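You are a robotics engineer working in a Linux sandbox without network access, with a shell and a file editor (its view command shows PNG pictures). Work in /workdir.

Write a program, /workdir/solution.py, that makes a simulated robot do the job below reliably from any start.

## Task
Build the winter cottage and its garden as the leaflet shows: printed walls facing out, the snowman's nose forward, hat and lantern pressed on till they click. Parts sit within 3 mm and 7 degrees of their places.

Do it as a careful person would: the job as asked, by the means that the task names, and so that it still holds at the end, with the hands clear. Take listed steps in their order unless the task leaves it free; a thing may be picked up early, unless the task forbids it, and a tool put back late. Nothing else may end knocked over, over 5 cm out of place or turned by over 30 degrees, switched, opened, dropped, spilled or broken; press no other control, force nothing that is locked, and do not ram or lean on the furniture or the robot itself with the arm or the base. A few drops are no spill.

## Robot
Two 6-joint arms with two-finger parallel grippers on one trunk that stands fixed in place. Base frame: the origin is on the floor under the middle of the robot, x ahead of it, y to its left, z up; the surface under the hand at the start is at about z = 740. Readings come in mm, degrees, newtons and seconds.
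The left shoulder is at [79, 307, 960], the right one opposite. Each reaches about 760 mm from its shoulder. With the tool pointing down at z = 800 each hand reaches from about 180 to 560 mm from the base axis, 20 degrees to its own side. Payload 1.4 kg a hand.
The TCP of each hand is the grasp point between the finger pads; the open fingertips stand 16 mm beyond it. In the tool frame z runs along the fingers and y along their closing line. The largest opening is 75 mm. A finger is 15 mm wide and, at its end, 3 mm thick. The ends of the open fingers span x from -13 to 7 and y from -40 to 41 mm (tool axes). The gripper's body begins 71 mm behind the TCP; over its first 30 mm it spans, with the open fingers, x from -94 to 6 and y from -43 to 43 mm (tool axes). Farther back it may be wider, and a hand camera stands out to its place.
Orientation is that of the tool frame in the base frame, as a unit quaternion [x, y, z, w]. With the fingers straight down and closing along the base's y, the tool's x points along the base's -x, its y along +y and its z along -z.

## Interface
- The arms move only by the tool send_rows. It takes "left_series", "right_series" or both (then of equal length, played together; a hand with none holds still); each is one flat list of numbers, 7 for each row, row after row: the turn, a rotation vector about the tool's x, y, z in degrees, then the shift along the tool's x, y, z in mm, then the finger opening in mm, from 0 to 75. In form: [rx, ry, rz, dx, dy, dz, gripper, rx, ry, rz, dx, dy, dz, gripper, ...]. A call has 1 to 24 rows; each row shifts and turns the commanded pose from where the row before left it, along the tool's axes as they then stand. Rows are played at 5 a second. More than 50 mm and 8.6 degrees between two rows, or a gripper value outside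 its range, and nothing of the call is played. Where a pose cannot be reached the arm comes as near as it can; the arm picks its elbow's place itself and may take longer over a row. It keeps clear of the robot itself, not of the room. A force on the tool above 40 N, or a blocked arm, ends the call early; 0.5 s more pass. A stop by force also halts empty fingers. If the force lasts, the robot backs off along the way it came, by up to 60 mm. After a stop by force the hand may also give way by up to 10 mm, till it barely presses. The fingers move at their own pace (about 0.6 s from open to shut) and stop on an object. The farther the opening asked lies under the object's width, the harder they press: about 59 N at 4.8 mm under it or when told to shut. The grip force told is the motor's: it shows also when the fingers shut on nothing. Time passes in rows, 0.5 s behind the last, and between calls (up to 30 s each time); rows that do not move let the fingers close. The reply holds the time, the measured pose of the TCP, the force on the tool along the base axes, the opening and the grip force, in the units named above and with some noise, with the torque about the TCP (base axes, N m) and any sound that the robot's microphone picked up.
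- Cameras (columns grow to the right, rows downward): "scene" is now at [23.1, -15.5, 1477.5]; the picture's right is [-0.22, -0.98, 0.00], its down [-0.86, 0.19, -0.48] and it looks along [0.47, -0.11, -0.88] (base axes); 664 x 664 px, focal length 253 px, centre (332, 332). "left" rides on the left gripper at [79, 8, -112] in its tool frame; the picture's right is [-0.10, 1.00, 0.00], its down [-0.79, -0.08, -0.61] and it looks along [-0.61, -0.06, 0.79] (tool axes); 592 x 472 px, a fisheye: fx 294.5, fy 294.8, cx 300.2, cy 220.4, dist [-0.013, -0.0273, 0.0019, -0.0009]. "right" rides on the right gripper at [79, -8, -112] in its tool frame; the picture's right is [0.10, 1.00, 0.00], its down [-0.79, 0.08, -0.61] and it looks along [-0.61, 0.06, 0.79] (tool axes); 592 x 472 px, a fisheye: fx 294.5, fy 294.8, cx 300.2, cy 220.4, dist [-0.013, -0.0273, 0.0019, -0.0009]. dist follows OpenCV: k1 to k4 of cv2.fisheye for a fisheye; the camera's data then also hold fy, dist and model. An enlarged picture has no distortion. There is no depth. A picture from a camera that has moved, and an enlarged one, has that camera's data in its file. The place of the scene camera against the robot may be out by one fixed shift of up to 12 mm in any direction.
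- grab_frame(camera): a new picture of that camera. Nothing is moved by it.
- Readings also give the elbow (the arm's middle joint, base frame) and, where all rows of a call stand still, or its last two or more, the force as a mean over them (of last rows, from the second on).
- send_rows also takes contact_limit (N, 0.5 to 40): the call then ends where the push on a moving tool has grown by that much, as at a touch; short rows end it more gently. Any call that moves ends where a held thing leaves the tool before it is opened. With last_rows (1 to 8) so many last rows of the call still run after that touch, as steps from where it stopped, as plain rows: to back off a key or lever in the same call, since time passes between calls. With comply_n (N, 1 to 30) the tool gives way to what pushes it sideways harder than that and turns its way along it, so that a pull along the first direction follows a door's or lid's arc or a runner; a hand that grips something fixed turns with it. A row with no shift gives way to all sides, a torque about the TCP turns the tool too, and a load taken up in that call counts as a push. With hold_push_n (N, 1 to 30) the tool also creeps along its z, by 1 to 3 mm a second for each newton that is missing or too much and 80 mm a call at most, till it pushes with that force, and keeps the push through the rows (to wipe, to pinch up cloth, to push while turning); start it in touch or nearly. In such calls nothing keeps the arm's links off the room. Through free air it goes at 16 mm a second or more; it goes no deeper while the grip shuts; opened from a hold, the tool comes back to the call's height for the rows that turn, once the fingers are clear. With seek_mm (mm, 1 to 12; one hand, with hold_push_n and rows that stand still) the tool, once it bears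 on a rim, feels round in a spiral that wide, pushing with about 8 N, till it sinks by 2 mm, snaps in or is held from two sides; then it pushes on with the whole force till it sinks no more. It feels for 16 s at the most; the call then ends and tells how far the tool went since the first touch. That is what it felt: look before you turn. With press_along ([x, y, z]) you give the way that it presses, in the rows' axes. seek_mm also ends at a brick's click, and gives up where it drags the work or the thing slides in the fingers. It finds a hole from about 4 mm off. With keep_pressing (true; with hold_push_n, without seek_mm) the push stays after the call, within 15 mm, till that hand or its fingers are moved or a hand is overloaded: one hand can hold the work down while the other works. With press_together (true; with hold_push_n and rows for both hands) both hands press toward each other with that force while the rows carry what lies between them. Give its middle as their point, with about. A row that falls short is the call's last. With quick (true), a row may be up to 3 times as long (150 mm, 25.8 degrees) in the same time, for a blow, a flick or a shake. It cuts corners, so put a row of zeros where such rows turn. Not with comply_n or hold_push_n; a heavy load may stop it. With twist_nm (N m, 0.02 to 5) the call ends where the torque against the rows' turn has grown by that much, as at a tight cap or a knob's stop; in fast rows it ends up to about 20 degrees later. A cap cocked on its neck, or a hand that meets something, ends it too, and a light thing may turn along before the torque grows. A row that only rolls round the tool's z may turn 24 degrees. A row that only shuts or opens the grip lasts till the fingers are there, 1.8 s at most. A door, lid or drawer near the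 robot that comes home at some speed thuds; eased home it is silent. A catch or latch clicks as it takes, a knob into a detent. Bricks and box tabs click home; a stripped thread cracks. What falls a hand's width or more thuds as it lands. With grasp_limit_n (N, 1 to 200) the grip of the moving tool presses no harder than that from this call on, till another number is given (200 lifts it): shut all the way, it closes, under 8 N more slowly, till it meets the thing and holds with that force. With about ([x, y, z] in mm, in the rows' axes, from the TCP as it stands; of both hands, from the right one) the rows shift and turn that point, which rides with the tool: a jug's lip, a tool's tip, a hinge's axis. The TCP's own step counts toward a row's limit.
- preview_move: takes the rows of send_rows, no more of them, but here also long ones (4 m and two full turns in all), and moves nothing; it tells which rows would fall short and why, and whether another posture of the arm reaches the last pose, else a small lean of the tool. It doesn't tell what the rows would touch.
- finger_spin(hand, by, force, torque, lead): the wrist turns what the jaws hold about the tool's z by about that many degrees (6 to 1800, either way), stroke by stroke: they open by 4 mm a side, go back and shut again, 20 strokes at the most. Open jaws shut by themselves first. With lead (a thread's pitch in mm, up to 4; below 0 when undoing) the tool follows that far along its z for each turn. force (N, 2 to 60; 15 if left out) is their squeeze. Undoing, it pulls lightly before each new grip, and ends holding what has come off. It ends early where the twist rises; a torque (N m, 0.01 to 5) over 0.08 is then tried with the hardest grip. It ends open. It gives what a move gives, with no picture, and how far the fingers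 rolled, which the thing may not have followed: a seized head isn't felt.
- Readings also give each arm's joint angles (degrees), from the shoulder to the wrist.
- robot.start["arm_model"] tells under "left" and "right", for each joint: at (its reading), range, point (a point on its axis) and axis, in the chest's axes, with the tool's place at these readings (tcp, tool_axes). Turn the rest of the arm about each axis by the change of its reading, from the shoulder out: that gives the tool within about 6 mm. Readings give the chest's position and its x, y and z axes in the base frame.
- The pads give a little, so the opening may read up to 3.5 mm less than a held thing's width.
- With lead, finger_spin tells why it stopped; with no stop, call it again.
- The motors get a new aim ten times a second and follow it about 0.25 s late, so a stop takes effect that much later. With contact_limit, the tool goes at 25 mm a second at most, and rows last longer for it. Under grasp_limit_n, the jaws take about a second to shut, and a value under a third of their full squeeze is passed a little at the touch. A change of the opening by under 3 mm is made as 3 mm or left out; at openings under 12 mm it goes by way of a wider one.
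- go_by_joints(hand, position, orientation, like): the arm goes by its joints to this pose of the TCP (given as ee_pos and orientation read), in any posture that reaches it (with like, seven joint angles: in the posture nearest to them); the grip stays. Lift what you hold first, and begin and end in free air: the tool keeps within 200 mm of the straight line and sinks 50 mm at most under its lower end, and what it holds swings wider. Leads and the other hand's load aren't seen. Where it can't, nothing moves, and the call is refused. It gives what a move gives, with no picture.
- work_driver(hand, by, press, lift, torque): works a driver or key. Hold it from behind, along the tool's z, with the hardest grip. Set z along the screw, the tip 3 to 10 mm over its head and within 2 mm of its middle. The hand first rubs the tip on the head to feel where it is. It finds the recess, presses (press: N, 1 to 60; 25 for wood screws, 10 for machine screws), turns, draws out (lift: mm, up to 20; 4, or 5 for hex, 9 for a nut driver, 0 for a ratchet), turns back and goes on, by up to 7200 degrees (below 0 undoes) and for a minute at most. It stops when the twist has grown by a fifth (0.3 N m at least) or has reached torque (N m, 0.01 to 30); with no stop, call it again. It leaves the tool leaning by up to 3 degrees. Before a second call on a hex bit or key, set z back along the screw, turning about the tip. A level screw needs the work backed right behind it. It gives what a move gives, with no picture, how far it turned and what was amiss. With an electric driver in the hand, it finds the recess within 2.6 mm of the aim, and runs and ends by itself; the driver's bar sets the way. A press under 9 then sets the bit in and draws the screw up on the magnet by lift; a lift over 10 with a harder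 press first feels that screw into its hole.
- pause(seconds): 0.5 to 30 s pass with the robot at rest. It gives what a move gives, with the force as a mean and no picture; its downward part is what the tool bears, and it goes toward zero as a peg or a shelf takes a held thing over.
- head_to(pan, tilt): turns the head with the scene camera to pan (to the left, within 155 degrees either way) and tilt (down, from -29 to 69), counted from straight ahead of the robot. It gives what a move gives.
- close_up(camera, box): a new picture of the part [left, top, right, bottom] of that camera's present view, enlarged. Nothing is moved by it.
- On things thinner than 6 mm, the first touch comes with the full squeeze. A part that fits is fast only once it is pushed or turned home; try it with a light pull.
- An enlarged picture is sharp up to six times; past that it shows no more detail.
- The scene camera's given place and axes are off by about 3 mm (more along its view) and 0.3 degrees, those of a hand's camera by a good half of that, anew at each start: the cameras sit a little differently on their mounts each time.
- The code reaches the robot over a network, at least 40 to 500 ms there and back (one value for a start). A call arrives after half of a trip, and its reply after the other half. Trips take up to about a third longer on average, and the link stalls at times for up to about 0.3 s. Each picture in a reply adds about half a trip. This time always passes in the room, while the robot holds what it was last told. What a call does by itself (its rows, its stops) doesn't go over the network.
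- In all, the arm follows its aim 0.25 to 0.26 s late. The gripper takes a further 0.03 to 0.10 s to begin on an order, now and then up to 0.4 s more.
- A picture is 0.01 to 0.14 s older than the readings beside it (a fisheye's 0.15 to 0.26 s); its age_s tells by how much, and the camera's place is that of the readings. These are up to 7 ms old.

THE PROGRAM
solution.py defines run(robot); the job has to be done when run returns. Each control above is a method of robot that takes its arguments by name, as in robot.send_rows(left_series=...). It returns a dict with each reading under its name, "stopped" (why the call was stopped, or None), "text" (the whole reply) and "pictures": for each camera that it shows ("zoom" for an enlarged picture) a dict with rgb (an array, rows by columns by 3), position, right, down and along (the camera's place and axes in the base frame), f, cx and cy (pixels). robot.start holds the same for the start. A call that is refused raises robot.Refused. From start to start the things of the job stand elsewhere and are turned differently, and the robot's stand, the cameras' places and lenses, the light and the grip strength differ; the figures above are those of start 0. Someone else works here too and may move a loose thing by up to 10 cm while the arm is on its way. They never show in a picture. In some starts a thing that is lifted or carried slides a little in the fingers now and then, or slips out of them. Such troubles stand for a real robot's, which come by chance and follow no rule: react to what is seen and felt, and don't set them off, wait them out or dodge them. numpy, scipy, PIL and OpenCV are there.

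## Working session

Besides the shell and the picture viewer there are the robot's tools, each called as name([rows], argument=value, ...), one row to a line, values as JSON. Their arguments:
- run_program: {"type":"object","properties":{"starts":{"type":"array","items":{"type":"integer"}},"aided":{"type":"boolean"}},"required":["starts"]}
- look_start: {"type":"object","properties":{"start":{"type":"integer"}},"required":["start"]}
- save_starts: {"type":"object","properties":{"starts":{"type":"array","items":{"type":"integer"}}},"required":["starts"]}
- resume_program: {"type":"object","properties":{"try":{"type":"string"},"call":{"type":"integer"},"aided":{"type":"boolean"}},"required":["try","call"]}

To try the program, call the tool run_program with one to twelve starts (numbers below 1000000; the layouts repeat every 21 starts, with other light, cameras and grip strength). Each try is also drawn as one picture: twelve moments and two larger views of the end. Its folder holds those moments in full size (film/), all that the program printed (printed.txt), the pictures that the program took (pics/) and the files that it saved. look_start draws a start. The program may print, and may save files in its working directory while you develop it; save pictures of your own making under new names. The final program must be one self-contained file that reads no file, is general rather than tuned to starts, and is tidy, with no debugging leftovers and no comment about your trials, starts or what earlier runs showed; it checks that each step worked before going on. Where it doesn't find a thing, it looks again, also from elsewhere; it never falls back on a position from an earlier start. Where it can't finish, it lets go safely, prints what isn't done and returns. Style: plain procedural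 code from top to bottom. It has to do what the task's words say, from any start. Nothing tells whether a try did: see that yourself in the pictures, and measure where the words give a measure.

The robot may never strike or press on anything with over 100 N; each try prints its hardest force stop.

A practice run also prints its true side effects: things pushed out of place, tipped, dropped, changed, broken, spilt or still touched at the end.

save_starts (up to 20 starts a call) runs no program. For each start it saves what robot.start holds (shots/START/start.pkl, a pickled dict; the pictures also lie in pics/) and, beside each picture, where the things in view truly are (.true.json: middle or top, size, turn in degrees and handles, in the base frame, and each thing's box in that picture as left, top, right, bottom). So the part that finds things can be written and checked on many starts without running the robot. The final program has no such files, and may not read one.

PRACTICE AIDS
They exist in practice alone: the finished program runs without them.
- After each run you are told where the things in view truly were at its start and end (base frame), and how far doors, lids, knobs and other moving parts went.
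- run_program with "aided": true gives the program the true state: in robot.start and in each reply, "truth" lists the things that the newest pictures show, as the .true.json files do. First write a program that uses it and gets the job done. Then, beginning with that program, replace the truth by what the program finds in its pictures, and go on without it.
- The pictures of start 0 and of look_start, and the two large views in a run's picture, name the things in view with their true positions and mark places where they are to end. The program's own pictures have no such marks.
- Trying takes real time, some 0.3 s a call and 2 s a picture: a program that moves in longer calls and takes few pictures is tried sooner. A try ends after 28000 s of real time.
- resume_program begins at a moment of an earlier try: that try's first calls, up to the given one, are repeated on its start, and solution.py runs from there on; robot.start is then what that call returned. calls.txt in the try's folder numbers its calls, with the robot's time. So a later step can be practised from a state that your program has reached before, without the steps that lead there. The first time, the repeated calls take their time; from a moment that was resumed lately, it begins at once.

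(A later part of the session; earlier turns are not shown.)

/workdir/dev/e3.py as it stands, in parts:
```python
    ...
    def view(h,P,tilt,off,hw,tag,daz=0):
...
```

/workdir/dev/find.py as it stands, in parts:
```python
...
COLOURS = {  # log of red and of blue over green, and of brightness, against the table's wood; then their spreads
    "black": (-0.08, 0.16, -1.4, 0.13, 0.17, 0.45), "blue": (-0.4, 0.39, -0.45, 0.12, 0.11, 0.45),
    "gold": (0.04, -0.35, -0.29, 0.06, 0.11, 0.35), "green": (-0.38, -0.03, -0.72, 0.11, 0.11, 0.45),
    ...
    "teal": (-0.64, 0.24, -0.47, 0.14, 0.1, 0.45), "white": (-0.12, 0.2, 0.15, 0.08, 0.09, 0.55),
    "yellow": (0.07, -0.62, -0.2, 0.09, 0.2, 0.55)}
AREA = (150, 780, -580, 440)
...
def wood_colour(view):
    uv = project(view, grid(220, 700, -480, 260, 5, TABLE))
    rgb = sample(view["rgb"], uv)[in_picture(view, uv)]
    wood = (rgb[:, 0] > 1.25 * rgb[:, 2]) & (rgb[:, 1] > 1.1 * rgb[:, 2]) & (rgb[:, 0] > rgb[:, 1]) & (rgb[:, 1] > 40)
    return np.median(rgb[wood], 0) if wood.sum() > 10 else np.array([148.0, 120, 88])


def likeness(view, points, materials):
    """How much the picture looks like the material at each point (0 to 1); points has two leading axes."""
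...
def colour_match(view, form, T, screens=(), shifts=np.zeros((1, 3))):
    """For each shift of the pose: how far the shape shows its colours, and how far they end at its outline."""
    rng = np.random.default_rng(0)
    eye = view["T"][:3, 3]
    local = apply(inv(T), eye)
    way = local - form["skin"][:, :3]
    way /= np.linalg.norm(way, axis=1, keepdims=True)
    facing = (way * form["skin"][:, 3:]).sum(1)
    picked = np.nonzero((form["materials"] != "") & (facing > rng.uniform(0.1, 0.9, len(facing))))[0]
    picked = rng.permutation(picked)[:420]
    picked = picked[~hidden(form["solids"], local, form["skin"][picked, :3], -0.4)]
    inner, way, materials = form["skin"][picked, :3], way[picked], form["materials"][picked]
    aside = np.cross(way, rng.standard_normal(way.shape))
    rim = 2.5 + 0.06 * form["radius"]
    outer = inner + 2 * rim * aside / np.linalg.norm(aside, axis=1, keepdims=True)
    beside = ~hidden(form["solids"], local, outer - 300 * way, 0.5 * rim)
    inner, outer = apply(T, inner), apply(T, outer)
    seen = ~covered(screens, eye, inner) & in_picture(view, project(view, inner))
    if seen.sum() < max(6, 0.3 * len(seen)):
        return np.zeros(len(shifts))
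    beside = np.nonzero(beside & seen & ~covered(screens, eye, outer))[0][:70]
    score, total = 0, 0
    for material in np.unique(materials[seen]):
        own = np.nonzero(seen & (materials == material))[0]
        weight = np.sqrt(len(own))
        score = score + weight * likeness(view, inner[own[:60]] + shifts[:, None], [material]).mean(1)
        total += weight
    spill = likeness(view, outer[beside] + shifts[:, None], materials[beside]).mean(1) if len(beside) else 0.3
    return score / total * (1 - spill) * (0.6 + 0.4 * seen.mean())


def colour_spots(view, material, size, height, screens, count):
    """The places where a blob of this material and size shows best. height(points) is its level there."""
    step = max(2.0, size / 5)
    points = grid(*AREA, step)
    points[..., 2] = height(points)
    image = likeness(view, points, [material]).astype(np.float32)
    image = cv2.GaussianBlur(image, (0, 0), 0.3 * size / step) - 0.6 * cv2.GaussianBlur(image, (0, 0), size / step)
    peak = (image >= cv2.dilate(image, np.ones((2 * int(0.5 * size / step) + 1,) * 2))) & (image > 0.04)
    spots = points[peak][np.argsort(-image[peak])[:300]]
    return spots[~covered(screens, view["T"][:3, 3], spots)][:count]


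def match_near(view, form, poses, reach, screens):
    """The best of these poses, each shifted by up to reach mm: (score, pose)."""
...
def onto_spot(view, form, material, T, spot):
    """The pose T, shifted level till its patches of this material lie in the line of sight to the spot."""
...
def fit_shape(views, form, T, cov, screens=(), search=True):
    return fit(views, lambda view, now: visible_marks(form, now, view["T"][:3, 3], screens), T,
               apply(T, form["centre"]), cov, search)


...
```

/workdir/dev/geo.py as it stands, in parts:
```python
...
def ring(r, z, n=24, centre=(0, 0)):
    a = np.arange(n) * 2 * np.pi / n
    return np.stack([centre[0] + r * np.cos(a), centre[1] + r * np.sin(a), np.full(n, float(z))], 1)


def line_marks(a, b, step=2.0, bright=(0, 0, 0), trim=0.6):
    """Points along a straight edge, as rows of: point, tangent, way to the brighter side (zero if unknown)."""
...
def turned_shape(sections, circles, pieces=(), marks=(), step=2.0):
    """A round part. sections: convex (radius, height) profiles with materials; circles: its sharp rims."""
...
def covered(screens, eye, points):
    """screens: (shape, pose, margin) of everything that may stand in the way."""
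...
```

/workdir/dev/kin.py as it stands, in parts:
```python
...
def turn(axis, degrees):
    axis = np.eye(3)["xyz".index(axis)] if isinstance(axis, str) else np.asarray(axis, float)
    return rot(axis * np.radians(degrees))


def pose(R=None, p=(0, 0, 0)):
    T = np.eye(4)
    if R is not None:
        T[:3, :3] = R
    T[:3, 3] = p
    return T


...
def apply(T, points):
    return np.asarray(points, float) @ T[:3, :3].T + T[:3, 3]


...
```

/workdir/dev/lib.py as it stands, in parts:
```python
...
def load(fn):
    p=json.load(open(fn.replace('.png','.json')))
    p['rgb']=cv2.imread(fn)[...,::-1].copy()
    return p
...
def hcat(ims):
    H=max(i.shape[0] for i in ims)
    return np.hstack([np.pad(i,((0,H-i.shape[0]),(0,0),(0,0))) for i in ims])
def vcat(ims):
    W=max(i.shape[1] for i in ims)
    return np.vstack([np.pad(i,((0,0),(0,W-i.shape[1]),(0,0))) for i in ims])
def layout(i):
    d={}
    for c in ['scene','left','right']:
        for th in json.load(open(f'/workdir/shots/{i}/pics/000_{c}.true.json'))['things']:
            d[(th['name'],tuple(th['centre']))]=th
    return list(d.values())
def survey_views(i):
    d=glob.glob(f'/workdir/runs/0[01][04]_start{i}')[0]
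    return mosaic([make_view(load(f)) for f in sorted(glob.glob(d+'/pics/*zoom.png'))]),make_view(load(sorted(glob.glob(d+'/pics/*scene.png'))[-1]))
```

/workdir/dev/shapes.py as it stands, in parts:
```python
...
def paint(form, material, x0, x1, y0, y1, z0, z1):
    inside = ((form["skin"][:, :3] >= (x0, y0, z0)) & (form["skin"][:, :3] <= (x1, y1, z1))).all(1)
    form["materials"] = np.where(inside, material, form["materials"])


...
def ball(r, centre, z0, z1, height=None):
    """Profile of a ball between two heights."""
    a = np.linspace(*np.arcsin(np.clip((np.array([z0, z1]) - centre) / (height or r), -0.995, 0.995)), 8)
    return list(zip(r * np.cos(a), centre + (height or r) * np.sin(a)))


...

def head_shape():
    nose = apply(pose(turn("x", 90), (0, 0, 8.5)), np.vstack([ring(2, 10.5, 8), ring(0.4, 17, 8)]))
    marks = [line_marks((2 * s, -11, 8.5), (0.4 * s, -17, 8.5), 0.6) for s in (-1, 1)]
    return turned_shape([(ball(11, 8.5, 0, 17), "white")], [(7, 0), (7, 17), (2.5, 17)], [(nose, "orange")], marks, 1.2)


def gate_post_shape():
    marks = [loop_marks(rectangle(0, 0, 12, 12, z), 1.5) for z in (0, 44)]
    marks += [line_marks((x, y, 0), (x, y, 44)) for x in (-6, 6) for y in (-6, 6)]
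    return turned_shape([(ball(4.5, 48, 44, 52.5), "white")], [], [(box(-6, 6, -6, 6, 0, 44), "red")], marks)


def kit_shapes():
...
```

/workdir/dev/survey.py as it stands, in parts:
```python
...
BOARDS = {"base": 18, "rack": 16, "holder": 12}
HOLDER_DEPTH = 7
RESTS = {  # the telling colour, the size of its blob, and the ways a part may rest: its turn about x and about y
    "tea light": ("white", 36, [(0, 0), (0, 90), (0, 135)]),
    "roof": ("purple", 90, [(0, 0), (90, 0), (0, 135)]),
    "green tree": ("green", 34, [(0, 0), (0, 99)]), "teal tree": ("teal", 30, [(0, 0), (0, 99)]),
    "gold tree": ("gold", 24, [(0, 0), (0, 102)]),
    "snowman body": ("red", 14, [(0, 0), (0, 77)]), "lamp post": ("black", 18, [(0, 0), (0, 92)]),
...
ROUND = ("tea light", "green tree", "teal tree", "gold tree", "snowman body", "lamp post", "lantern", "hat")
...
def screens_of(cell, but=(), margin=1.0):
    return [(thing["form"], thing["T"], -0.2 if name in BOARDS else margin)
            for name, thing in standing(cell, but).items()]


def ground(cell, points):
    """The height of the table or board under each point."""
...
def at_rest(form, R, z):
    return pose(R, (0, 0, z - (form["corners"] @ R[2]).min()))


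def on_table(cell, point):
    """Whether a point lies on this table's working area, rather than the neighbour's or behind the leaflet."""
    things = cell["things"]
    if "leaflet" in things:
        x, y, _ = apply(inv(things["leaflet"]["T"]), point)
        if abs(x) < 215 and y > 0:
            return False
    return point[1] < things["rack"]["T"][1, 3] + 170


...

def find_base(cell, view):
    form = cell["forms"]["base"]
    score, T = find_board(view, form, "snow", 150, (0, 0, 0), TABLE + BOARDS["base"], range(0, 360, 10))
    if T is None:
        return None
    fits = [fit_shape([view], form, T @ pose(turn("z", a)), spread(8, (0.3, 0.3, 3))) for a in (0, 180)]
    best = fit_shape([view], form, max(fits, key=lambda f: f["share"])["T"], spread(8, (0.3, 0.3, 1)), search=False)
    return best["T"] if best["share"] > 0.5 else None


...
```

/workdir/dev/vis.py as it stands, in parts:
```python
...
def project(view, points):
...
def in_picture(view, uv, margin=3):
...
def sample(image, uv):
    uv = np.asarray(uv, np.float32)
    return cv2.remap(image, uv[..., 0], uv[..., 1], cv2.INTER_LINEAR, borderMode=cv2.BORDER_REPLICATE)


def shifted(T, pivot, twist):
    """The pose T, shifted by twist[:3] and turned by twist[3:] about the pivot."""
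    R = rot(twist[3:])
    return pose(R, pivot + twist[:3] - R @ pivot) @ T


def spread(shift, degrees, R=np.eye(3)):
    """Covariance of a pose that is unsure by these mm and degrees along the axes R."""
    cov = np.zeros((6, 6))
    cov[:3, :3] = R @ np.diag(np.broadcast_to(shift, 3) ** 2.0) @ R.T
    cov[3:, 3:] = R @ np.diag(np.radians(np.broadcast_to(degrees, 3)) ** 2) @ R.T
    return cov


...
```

```bash
cd /workdir/dev; python3 - <<'EOF'
s=open('find.py').read()
s=s.replace('''    "yellow": (0.07, -0.62, -0.2, 0.09, 0.2, 0.55)}''','''    "wood": (0, -0.02, -0.1, 0.06, 0.07, 0.4), "yellow": (0.07, -0.62, -0.2, 0.09, 0.2, 0.55)}''')
open('find.py','w').write(s)
s=open('survey.py').read()
a=s.index('def on_table');b=s.index('def find_base')
s=s[:a]+'''def on_table(cell, view, spot, size, screens):
    """Whether a spot lies on the base or amid this table's wood, rather than on the leaflet or at a neighbour's."""
    if ground(cell, spot) > TABLE:
        return True
    around = ring(0.6 * size + 14, spot[2], 36, spot[:2])
    around = around[~covered(screens, view["T"][:3, 3], around) & in_picture(view, project(view, around))]
    return len(around) > 8 and np.mean(likeness(view, around[None], ["wood"]) > 0.3) > 0.52


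def find_part(cell, view, name, screens=()):
    """Looks for a part all over a view: (score, pose, what it stands in)."""
    thing = cell["things"][name]
    form, (material, size, rests) = thing["form"], RESTS[thing["kind"]]
    screens = list(screens) + screens_of(cell, [name], 2.0)
    turns = [turn("x", a) @ turn("y", b) for a, b in rests]
    patch = form["skin"][form["materials"] == material, :3].mean(0)
    level = apply(at_rest(form, turns[0], 0), patch)[2]
    spots = colour_spots(view, material, size, lambda points: ground(cell, points) + level, screens, 25)
    reach = max(size, form["radius"])
    found = []
    for spot in [spot for spot in spots if on_table(cell, view, spot, size, screens)][:4]:
        for R in turns:
            yaws = [0] if thing["kind"] in ROUND and abs(R[2, 2]) > 0.99 else range(0, 360, 20)
            start = at_rest(form, R, spot[2] - level)
            poses = [onto_spot(view, form, material, pose(turn("z", yaw)) @ start, spot) for yaw in yaws]
            score, T = match_near(view, form, poses, 0.25 * reach, screens)
            poses = [shifted(T, apply(T, form["centre"]), np.radians([0, 0, 0, 0, 0, a])) for a in (0, -7, 7)]
            score, T = match_near(view, form, poses[:len(yaws)], 0.08 * reach, screens)
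            T[2, 3] += ground(cell, apply(T, form["centre"])) + level - spot[2]
            found.append((score, T, None, 1.0 if R is turns[0] else 0.85))
    if thing["kind"] in HOLES:
        for x, y in HOLDER_HOLES:
            T = cell["things"]["holder"]["T"] @ pose(None, (x, y, -HOLDER_DEPTH))
            found.append(match_near(view, form, [T], 1.5, screens) + ("holder", 1.2))
    judged = [(0.0, None, None)]
    for score, T, on, habit in sorted(found, key=lambda entry: -entry[0] * entry[3])[:5]:
        if score > max(0.15, judged[0][0]):
            tilt = 0.2 if abs(T[2, 2]) > 0.99 else 2
            edges = fit_shape([view], form, T, spread((1.5, 1.5, 0.3), (tilt, tilt, 6)), screens)
            score = colour_match(view, form, edges["T"], screens)[0] * (0.2 + edges["share"]) * habit
            judged = sorted(judged + [(score, edges["T"], on)], key=lambda entry: -entry[0])
    return judged[0]


'''+s[b:]
open('survey.py','w').write(s)
EOF
python3 /tmp/s4.py; python3 /tmp/s4.py 12 >/dev/null
```

```text
0 1.7s b-89/-89 roof 0.96 gree 0.78 teal 0.79 body 0.68 tea  0.63 gold 0.73 head 0.61 lamp 0.73 lant 0.59L hat 0.00 5.6s
1 1.6s b-87/-87 roof 0.97 gree 0.83 teal 0.96 body 0.68 tea  0.61 gold 0.73 head 0.69 lamp 0.84 lant 0.50L hat 0.73 5.5s
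2 1.6s b-96/-95 roof 0.88 gree 0.78 teal 0.65 body 0.61 tea  0.38 gold 0.74 head 0.49 lamp 0.97H lant 0.64L hat 0.27 6.4s
3 1.6s b-97/-97 roof 0.00 gree 0.89 teal 0.93 body 0.66 tea  0.30 gold 0.73 head 0.34 lamp 0.75 lant 0.56L hat 0.29L MISS ERR snowman head 6mm -101deg 6.2s
4 1.5s b-90/-90 roof 0.00 gree 0.65 teal 0.90 body 0.63 tea  0.26L gold 0.78 head 0.34 lamp 0.78 lant 0.45L hat 0.31 MISS ERR tea light 331mm -17deg ERR green tree 3mm 154deg ERR snowman head 325mm 93deg 5.5s
5 1.4s b-92/-92 roof 0.96 gree 0.82 teal 1.10H body 0.53L tea  0.69 gold 0.74 head 0.46L lamp 0.00 lant 0.66L hat 0.48 ERR green tree 4mm -92deg ERR snowman head 1mm 177deg 4.8s
6 1.3s b3/3 roof 0.91 gree 0.81 teal 0.90 body 0.61 tea  0.48 gold 0.73 head 0.52L lamp 0.76 lant 0.72L hat 0.62 ERR snowman head 2mm -180deg 5.6s
7 1.5s b-93/-93 roof 0.00 gree 0.57 teal 0.83 body 0.62 tea  0.30 gold 0.72 head 0.33L lamp 0.71 lant 0.47L hat 0.29L MISS ERR tea light 366mm 1deg ERR snowman head 484mm -76deg 5.8s
8 1.5s b-98/-98 roof 0.83 gree 0.82H teal 0.79 body 0.66 tea  0.34 gold 0.71 head 0.45 lamp 0.77 lant 0.60L hat 0.69 6.2s
9 1.5s b-89/-89 roof 0.92 gree 0.74 teal 0.59 body 0.67 tea  0.61 gold 0.68 head 0.57 lamp 0.71 lant 0.56L hat 0.23L 5.7s
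10 1.5s b-90/-90 roof 0.61 gree 0.69 teal 0.88 body 0.58 tea  0.53 gold 0.65 head 0.24L lamp 0.80 lant 0.68L hat 0.31L MISS 5.7s
11 1.5s b-85/-85 roof 0.94 gree 0.92 teal 0.70 body 0.68 tea  0.44 gold 0.82 head 0.69 lamp 0.82 lant 0.71L hat 0.62 5.5s
12 1.5s b-87/-87 roof 0.87 gree 0.85 teal 0.77 body 0.70 tea  0.44 gold 0.83 head 0.81 lamp 0.78 lant 0.68L hat 0.63 ERR snowman head 0mm 5deg 5.3s
13 1.5s b-90/-90 roof 0.92 gree 0.75 teal 0.97 body 0.66 tea  0.52 gold 0.54 head 0.68 lamp 0.81 lant 0.68L hat 0.00 5.3s
14 1.3s b-90/-90 roof 0.95 gree 0.81 teal 0.70 body 0.62 tea  0.50 gold 0.76 head 0.39 lamp 0.73 lant 0.57L hat 0.62 ERR snowman head 1mm -12deg 5.9s
15 1.6s b-92/-92 roof 0.91 gree 0.76 teal 0.68 body 0.71 tea  0.41 gold 0.72 head 0.53 lamp 0.79 lant 0.51L hat 0.26L 6.0s
16 1.5s b-91/-91 roof 0.90 gree 0.60 teal 1.12H body 0.59 tea  0.24L gold 0.75 head 0.70 lamp 0.83 lant 0.64L hat 0.00 MISS 5.2s
17 1.5s b-94/-94 roof 0.92 gree 0.83 teal 0.95 body 0.58 tea  0.62 gold 0.76 head 0.34 lamp 0.83 lant 0.69L hat 0.00 ERR snowman head 6mm 114deg 5.6s
18 1.6s b-94/-94 roof 0.89 gree 0.68 teal 0.77 body 0.68 tea  0.56 gold 0.74 head 0.63 lamp 0.78 lant 0.53L hat 0.28 6.3s
19 1.6s b-89/-89 roof 0.89 gree 0.52 teal 0.93 body 0.65 tea  0.43 gold 0.47 head 0.51 lamp 0.75 lant 0.47L hat 0.27L 6.4s
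```

```bash
cd /workdir; cat > /tmp/s5.py <<'EOF'
import sys,time;sys.path.insert(0,'/workdir/dev')
from lib import *
D=pickle.load(open('/tmp/D.pkl','rb'));ims=[]
for i,(x,y) in [(0,(343,-232)),(9,(300,-128)),(16,(278,-12)),(17,(302,-134)),(16,(285,-152)),(4,(266,292)),(17,(303,-84)),(10,(289,115)),(14,(360,-138)),(5,None),(3,None),(6,None)] :
    pass
EOF
cat > /tmp/s5.py <<'EOF'
import sys,time;sys.path.insert(0,'/workdir/dev')
from lib import *
D=pickle.load(open('/tmp/D.pkl','rb'));ims=[]
def tr(i,n): return [t for t in layout(i) if t['name']==n][0]['centre'][:2]
for i,p in [(0,(343,-232)),(9,(300,-128)),(16,(278,-12)),(17,(302,-134)),(16,(285,-152)),(4,(266,292)),(17,(303,-84)),(10,(289,115)),(14,(360,-138)),(5,'snowman head'),(3,'snowman head'),(6,'snowman head')] :
    if isinstance(p,str): p=tr(i,p)
    v,w=survey_views(i);v['T']=D[i]@v['T'];u=project(v,np.array([*p,748.])).astype(int)
    wood=wood_colour(v);px=sample(v['rgb'],project(v,ring(28,745,16,p))[None])[0];l=np.log((px+10)/(wood+10))
    c=np.log((np.median(v['rgb'][u[1]-5:u[1]+5,u[0]-5:u[0]+5].reshape(-1,3),0)+10)/(wood+10))
    print(i,np.median(np.stack([l[:,0]-l[:,1],l[:,2]-l[:,1],l.mean(1)],1),0),np.array([c[0]-c[1],c[2]-c[1],c.mean()]))
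    ims.append(cv2.resize(v['rgb'][u[1]-40:u[1]+40,u[0]-40:u[0]+40,::-1].astype(np.uint8),None,fx=3,fy=3,interpolation=cv2.INTER_CUBIC))
cv2.imwrite('/workdir/pics/b.png',vcat([hcat(ims[:6]),hcat(ims[6:]),cv2.resize(cv2.imread('/workdir/pics/a.png')[:620,200:1640],None,fx=1,fy=1)]))
EOF
python3 /tmp/s5.py
```

```text
0 [-0.01  0.02  0.04] [-0.15  0.28 -0.47]
9 [-0.03  0.05  0.07] [-0.16  0.29 -0.43]
16 [-0.02  0.04  0.01] [-0.16  0.28 -0.46]
17 [-0.02  0.05  0.07] [-0.15  0.29 -0.45]
16 [-0.01  0.06 -0.04] [-0.07  0.19 -0.01]
4 [-0.02  0.06 -0.09] [-0.08  0.2  -0.05]
17 [-0.02  0.04  0.04] [-0.13  0.23  0.26]
10 [-0.01  0.04 -0.05] [-0.16  0.26  0.5 ]
14 [-0.03  0.04  0.09] [-0.17  0.25  0.43]
5 [-0.01  0.04  0.03] [-0.15  0.26  0.51]
3 [-0.02  0.05 -0.01] [-0.16  0.24  0.29]
6 [-0.01  0.02  0.06] [-0.14  0.23  0.33]
```

View /workdir/pics/b.png

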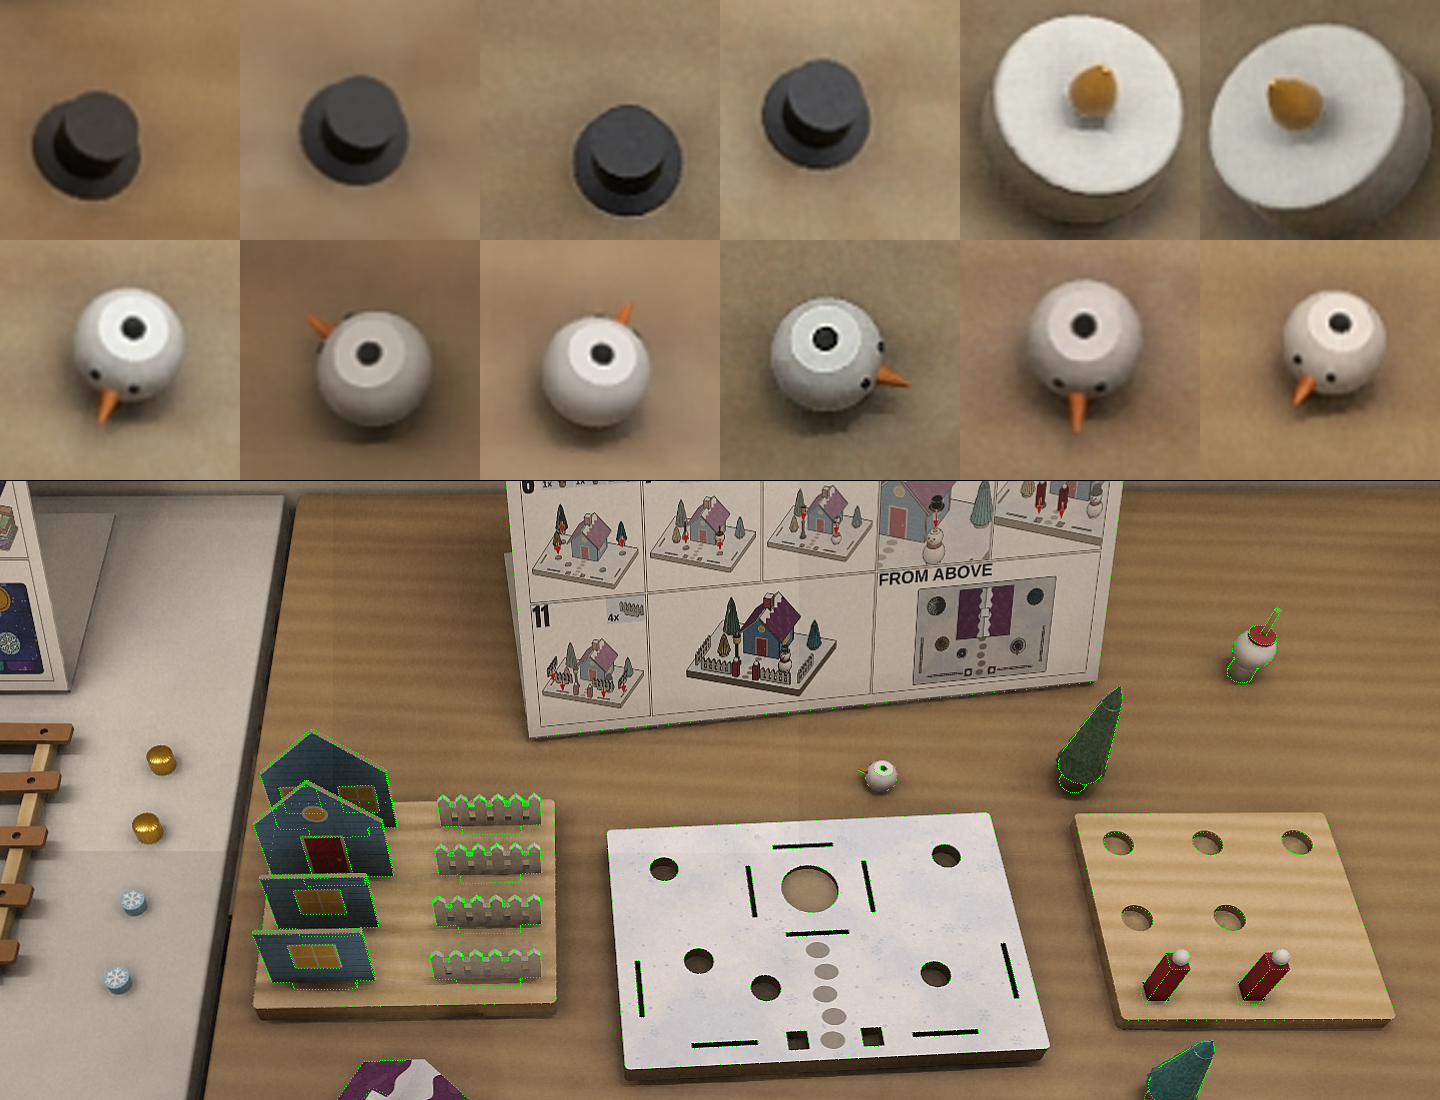

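```bash
cd /workdir/dev; python3 - <<'EOF'
s=open('find.py').read()
s=s.replace('"black": (-0.08, 0.16, -1.4, 0.13, 0.17, 0.45)','"black": (-0.12, 0.23, -1.15, 0.09, 0.13, 0.6)')
s=s.replace('"wood": (0, -0.02, -0.1, 0.06, 0.07, 0.4)','"wood": (0, 0, -0.1, 0.06, 0.07, 0.4)')
s=s.replace("weight = np.sqrt(len(own))","weight = len(own) ** 0.3")
s=s.replace("""    picked = rng.permutation(picked)[:420]
""","""    picked = np.hstack([rng.permutation(picked[form["materials"][picked] == material])[:200]
                        for material in np.unique(form["materials"])])
""")
s=s.replace("""    beside = np.nonzero(beside & seen & ~covered(screens, eye, outer))[0][:70]""","""    beside = rng.permutation(np.nonzero(beside & seen & ~covered(screens, eye, outer))[0])[:70]""")
s=s.replace('''    points[..., 2] = height(points)
    image = likeness(view, points, [material]).astype(np.float32)''','''    points[..., 2] = height(points)
    image = np.where(points[..., 2] > 0, likeness(view, points, [material]), 0).astype(np.float32)''')
s=s.replace("height(points) is its level there.","height(points) is its level, or 0 to skip.")
open('find.py','w').write(s)
s=open('survey.py').read()
s=s.replace('''    spots = colour_spots(view, material, size, lambda points: ground(cell, points) + level, screens, 25)
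''','''    snow = TABLE + BOARDS["base"] if material == "white" else np.inf
    spots = colour_spots(view, material, size, lambda p: (ground(cell, p) + level) * (ground(cell, p) < snow), screens, 30)
''')
s=s.replace("ring(0.6 * size + 14, spot[2], 36, spot[:2])","ring(min(0.6 * size + 12, 50), spot[2], 36, spot[:2])")
s=s.replace('''    return len(around) > 8 and np.mean(likeness(view, around[None], ["wood"]) > 0.3) > 0.52''','''    return size > 50 or len(around) > 8 and np.mean(likeness(view, around[None], ["wood"]) > 0.3) > 0.5''')
s=s.replace("1.0 if R is turns[0] else 0.85","1.0 if R is turns[0] else 0.75")
open('survey.py','w').write(s)
s=open('shapes.py').read()
a=s.index('def head_shape');b=s.index('def gate_post_shape')
s=s[:a]+'''def head_shape():
    nose = apply(pose(turn("x", 90), (0, 0, 8.3)), np.vstack([ring(2.2, 10.5, 8), ring(0.5, 17, 8)]))
    marks = [line_marks((2.1 * s, -11, 8.3), (0.5 * s, -17, 8.3), 0.5) for s in (-1, 1)]
    form = turned_shape([(ball(11, 8.5, 0, 17), "white")], [(7, 17), (2.4, 17)], [(nose, "orange")], marks, 1.0)
    paint(form, "", -3.5, 3.5, -3.5, 3.5, -1, 18)
    for x in (-4.2, 4.2):
        paint(form, "black", x - 0.7, x + 0.7, -12, -5, 11.4, 12.8)
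    paint(form, "black", -1.6, 1.6, -1.6, 1.6, -1, 18)
    return form


'''+s[b:]
open('shapes.py','w').write(s)
EOF
python3 /tmp/s4.py
```

```text
0 1.8s b-89/-89 roof 0.92 gree 0.79 teal 0.78 body 0.68 tea  0.62 gold 0.73 head 0.66 lamp 0.64 lant 0.55L hat 0.70 5.5s
1 1.8s b-87/-87 roof 0.95 gree 0.83 teal 0.96 body 0.66 tea  0.61 gold 0.73 head 0.72 lamp 0.70 lant 0.46L hat 0.79 6.4s
2 1.7s b-96/-95 roof 0.86 gree 0.78 teal 0.66 body 0.61 tea  0.35 gold 0.74 head 0.17 lamp 0.82H lant 0.60L hat 0.44 MISS 6.7s
3 1.7s b-97/-97 roof 0.79 gree 0.89 teal 0.93 body 0.65 tea  0.30 gold 0.77 head 0.45 lamp 0.21 lant 0.56L hat 0.70 6.4s
4 1.7s b-90/-90 roof 0.69 gree 0.52 teal 0.90 body 0.62 tea  0.40 gold 0.78 head 0.57 lamp 0.65 lant 0.52L hat 0.65 6.3s
5 1.5s b-92/-92 roof 0.91 gree 0.78 teal 1.10H body 0.47L tea  0.70 gold 0.75 head 0.61 lamp 0.60 lant 0.65L hat 0.70 5.4s
6 1.6s b3/3 roof 0.90 gree 0.81 teal 0.90 body 0.61 tea  0.48 gold 0.73 head 0.62 lamp 0.63 lant 0.73L hat 0.75 5.9s
7 1.5s b-93/-93 roof 0.66 gree 0.58 teal 0.83 body 0.62 tea  0.26 gold 0.70 head 0.52 lamp 0.69 lant 0.47L hat 0.63 5.8s
8 1.5s b-98/-98 roof 0.81 gree 0.82H teal 0.79 body 0.66 tea  0.33 gold 0.71 head 0.46 lamp 0.60 lant 0.53L hat 0.79 5.7s
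9 1.6s b-89/-89 roof 0.84 gree 0.74 teal 0.59 body 0.67 tea  0.61 gold 0.67 head 0.59 lamp 0.52 lant 0.50L hat 0.66 6.0s
10 1.6s b-90/-90 roof 0.56 gree 0.69 teal 0.87 body 0.57 tea  0.48 gold 0.65 head 0.60 lamp 0.60 lant 0.58L hat 0.31 6.2s
11 1.6s b-85/-85 roof 0.93 gree 0.92 teal 0.70 body 0.69 tea  0.44 gold 0.82 head 0.69 lamp 0.68 lant 0.69L hat 0.74 5.6s
12 1.7s b-87/-87 roof 0.88 gree 0.85 teal 0.77 body 0.72 tea  0.41 gold 0.83 head 0.77 lamp 0.59 lant 0.57L hat 0.71 6.2s
13 1.6s b-90/-90 roof 0.89 gree 0.74 teal 0.97 body 0.69 tea  0.52 gold 0.54 head 0.67 lamp 0.65 lant 0.63L hat 0.70 5.9s
14 1.8s b-90/-90 roof 0.94 gree 0.81 teal 0.70 body 0.62 tea  0.48 gold 0.76 head 0.37 lamp 0.65 lant 0.56L hat 0.74 ERR snowman head 4mm 79deg 5.9s
15 1.7s b-92/-92 roof 0.93 gree 0.76 teal 0.68 body 0.70 tea  0.41 gold 0.72 head 0.62 lamp 0.65 lant 0.51L hat 0.67 6.0s
16 1.7s b-91/-91 roof 0.88 gree 0.60 teal 1.12H body 0.55 tea  0.35 gold 0.75 head 0.67 lamp 0.69 lant 0.61L hat 0.66 5.8s
17 1.7s b-94/-94 roof 0.92 gree 0.84 teal 0.96 body 0.57 tea  0.59 gold 0.76 head 0.48 lamp 0.65 lant 0.66L hat 0.70 4.8s
18 1.6s b-94/-94 roof 0.85 gree 0.68 teal 0.78 body 0.69 tea  0.55 gold 0.74 head 0.65 lamp 0.60 lant 0.48L hat 0.67 6.3s
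19 1.7s b-89/-89 roof 0.90 gree 0.52 teal 0.93 body 0.64 tea  0.42 gold 0.47 head 0.59 lamp 0.57 lant 0.65L hat 0.64 6.6s
```

```bash
cd /workdir; ls; ls dev
```

```text
dev
pics
runs
shots
solution.py
start0
base_exp.py
e1.py
e2.py
e3.py
e4.py
e5.py
e6.py
find.py
geo.py
head.py
kin.py
lib.py
ortho.py
shapes.py
sheet.py
survey.py
vis.py
```

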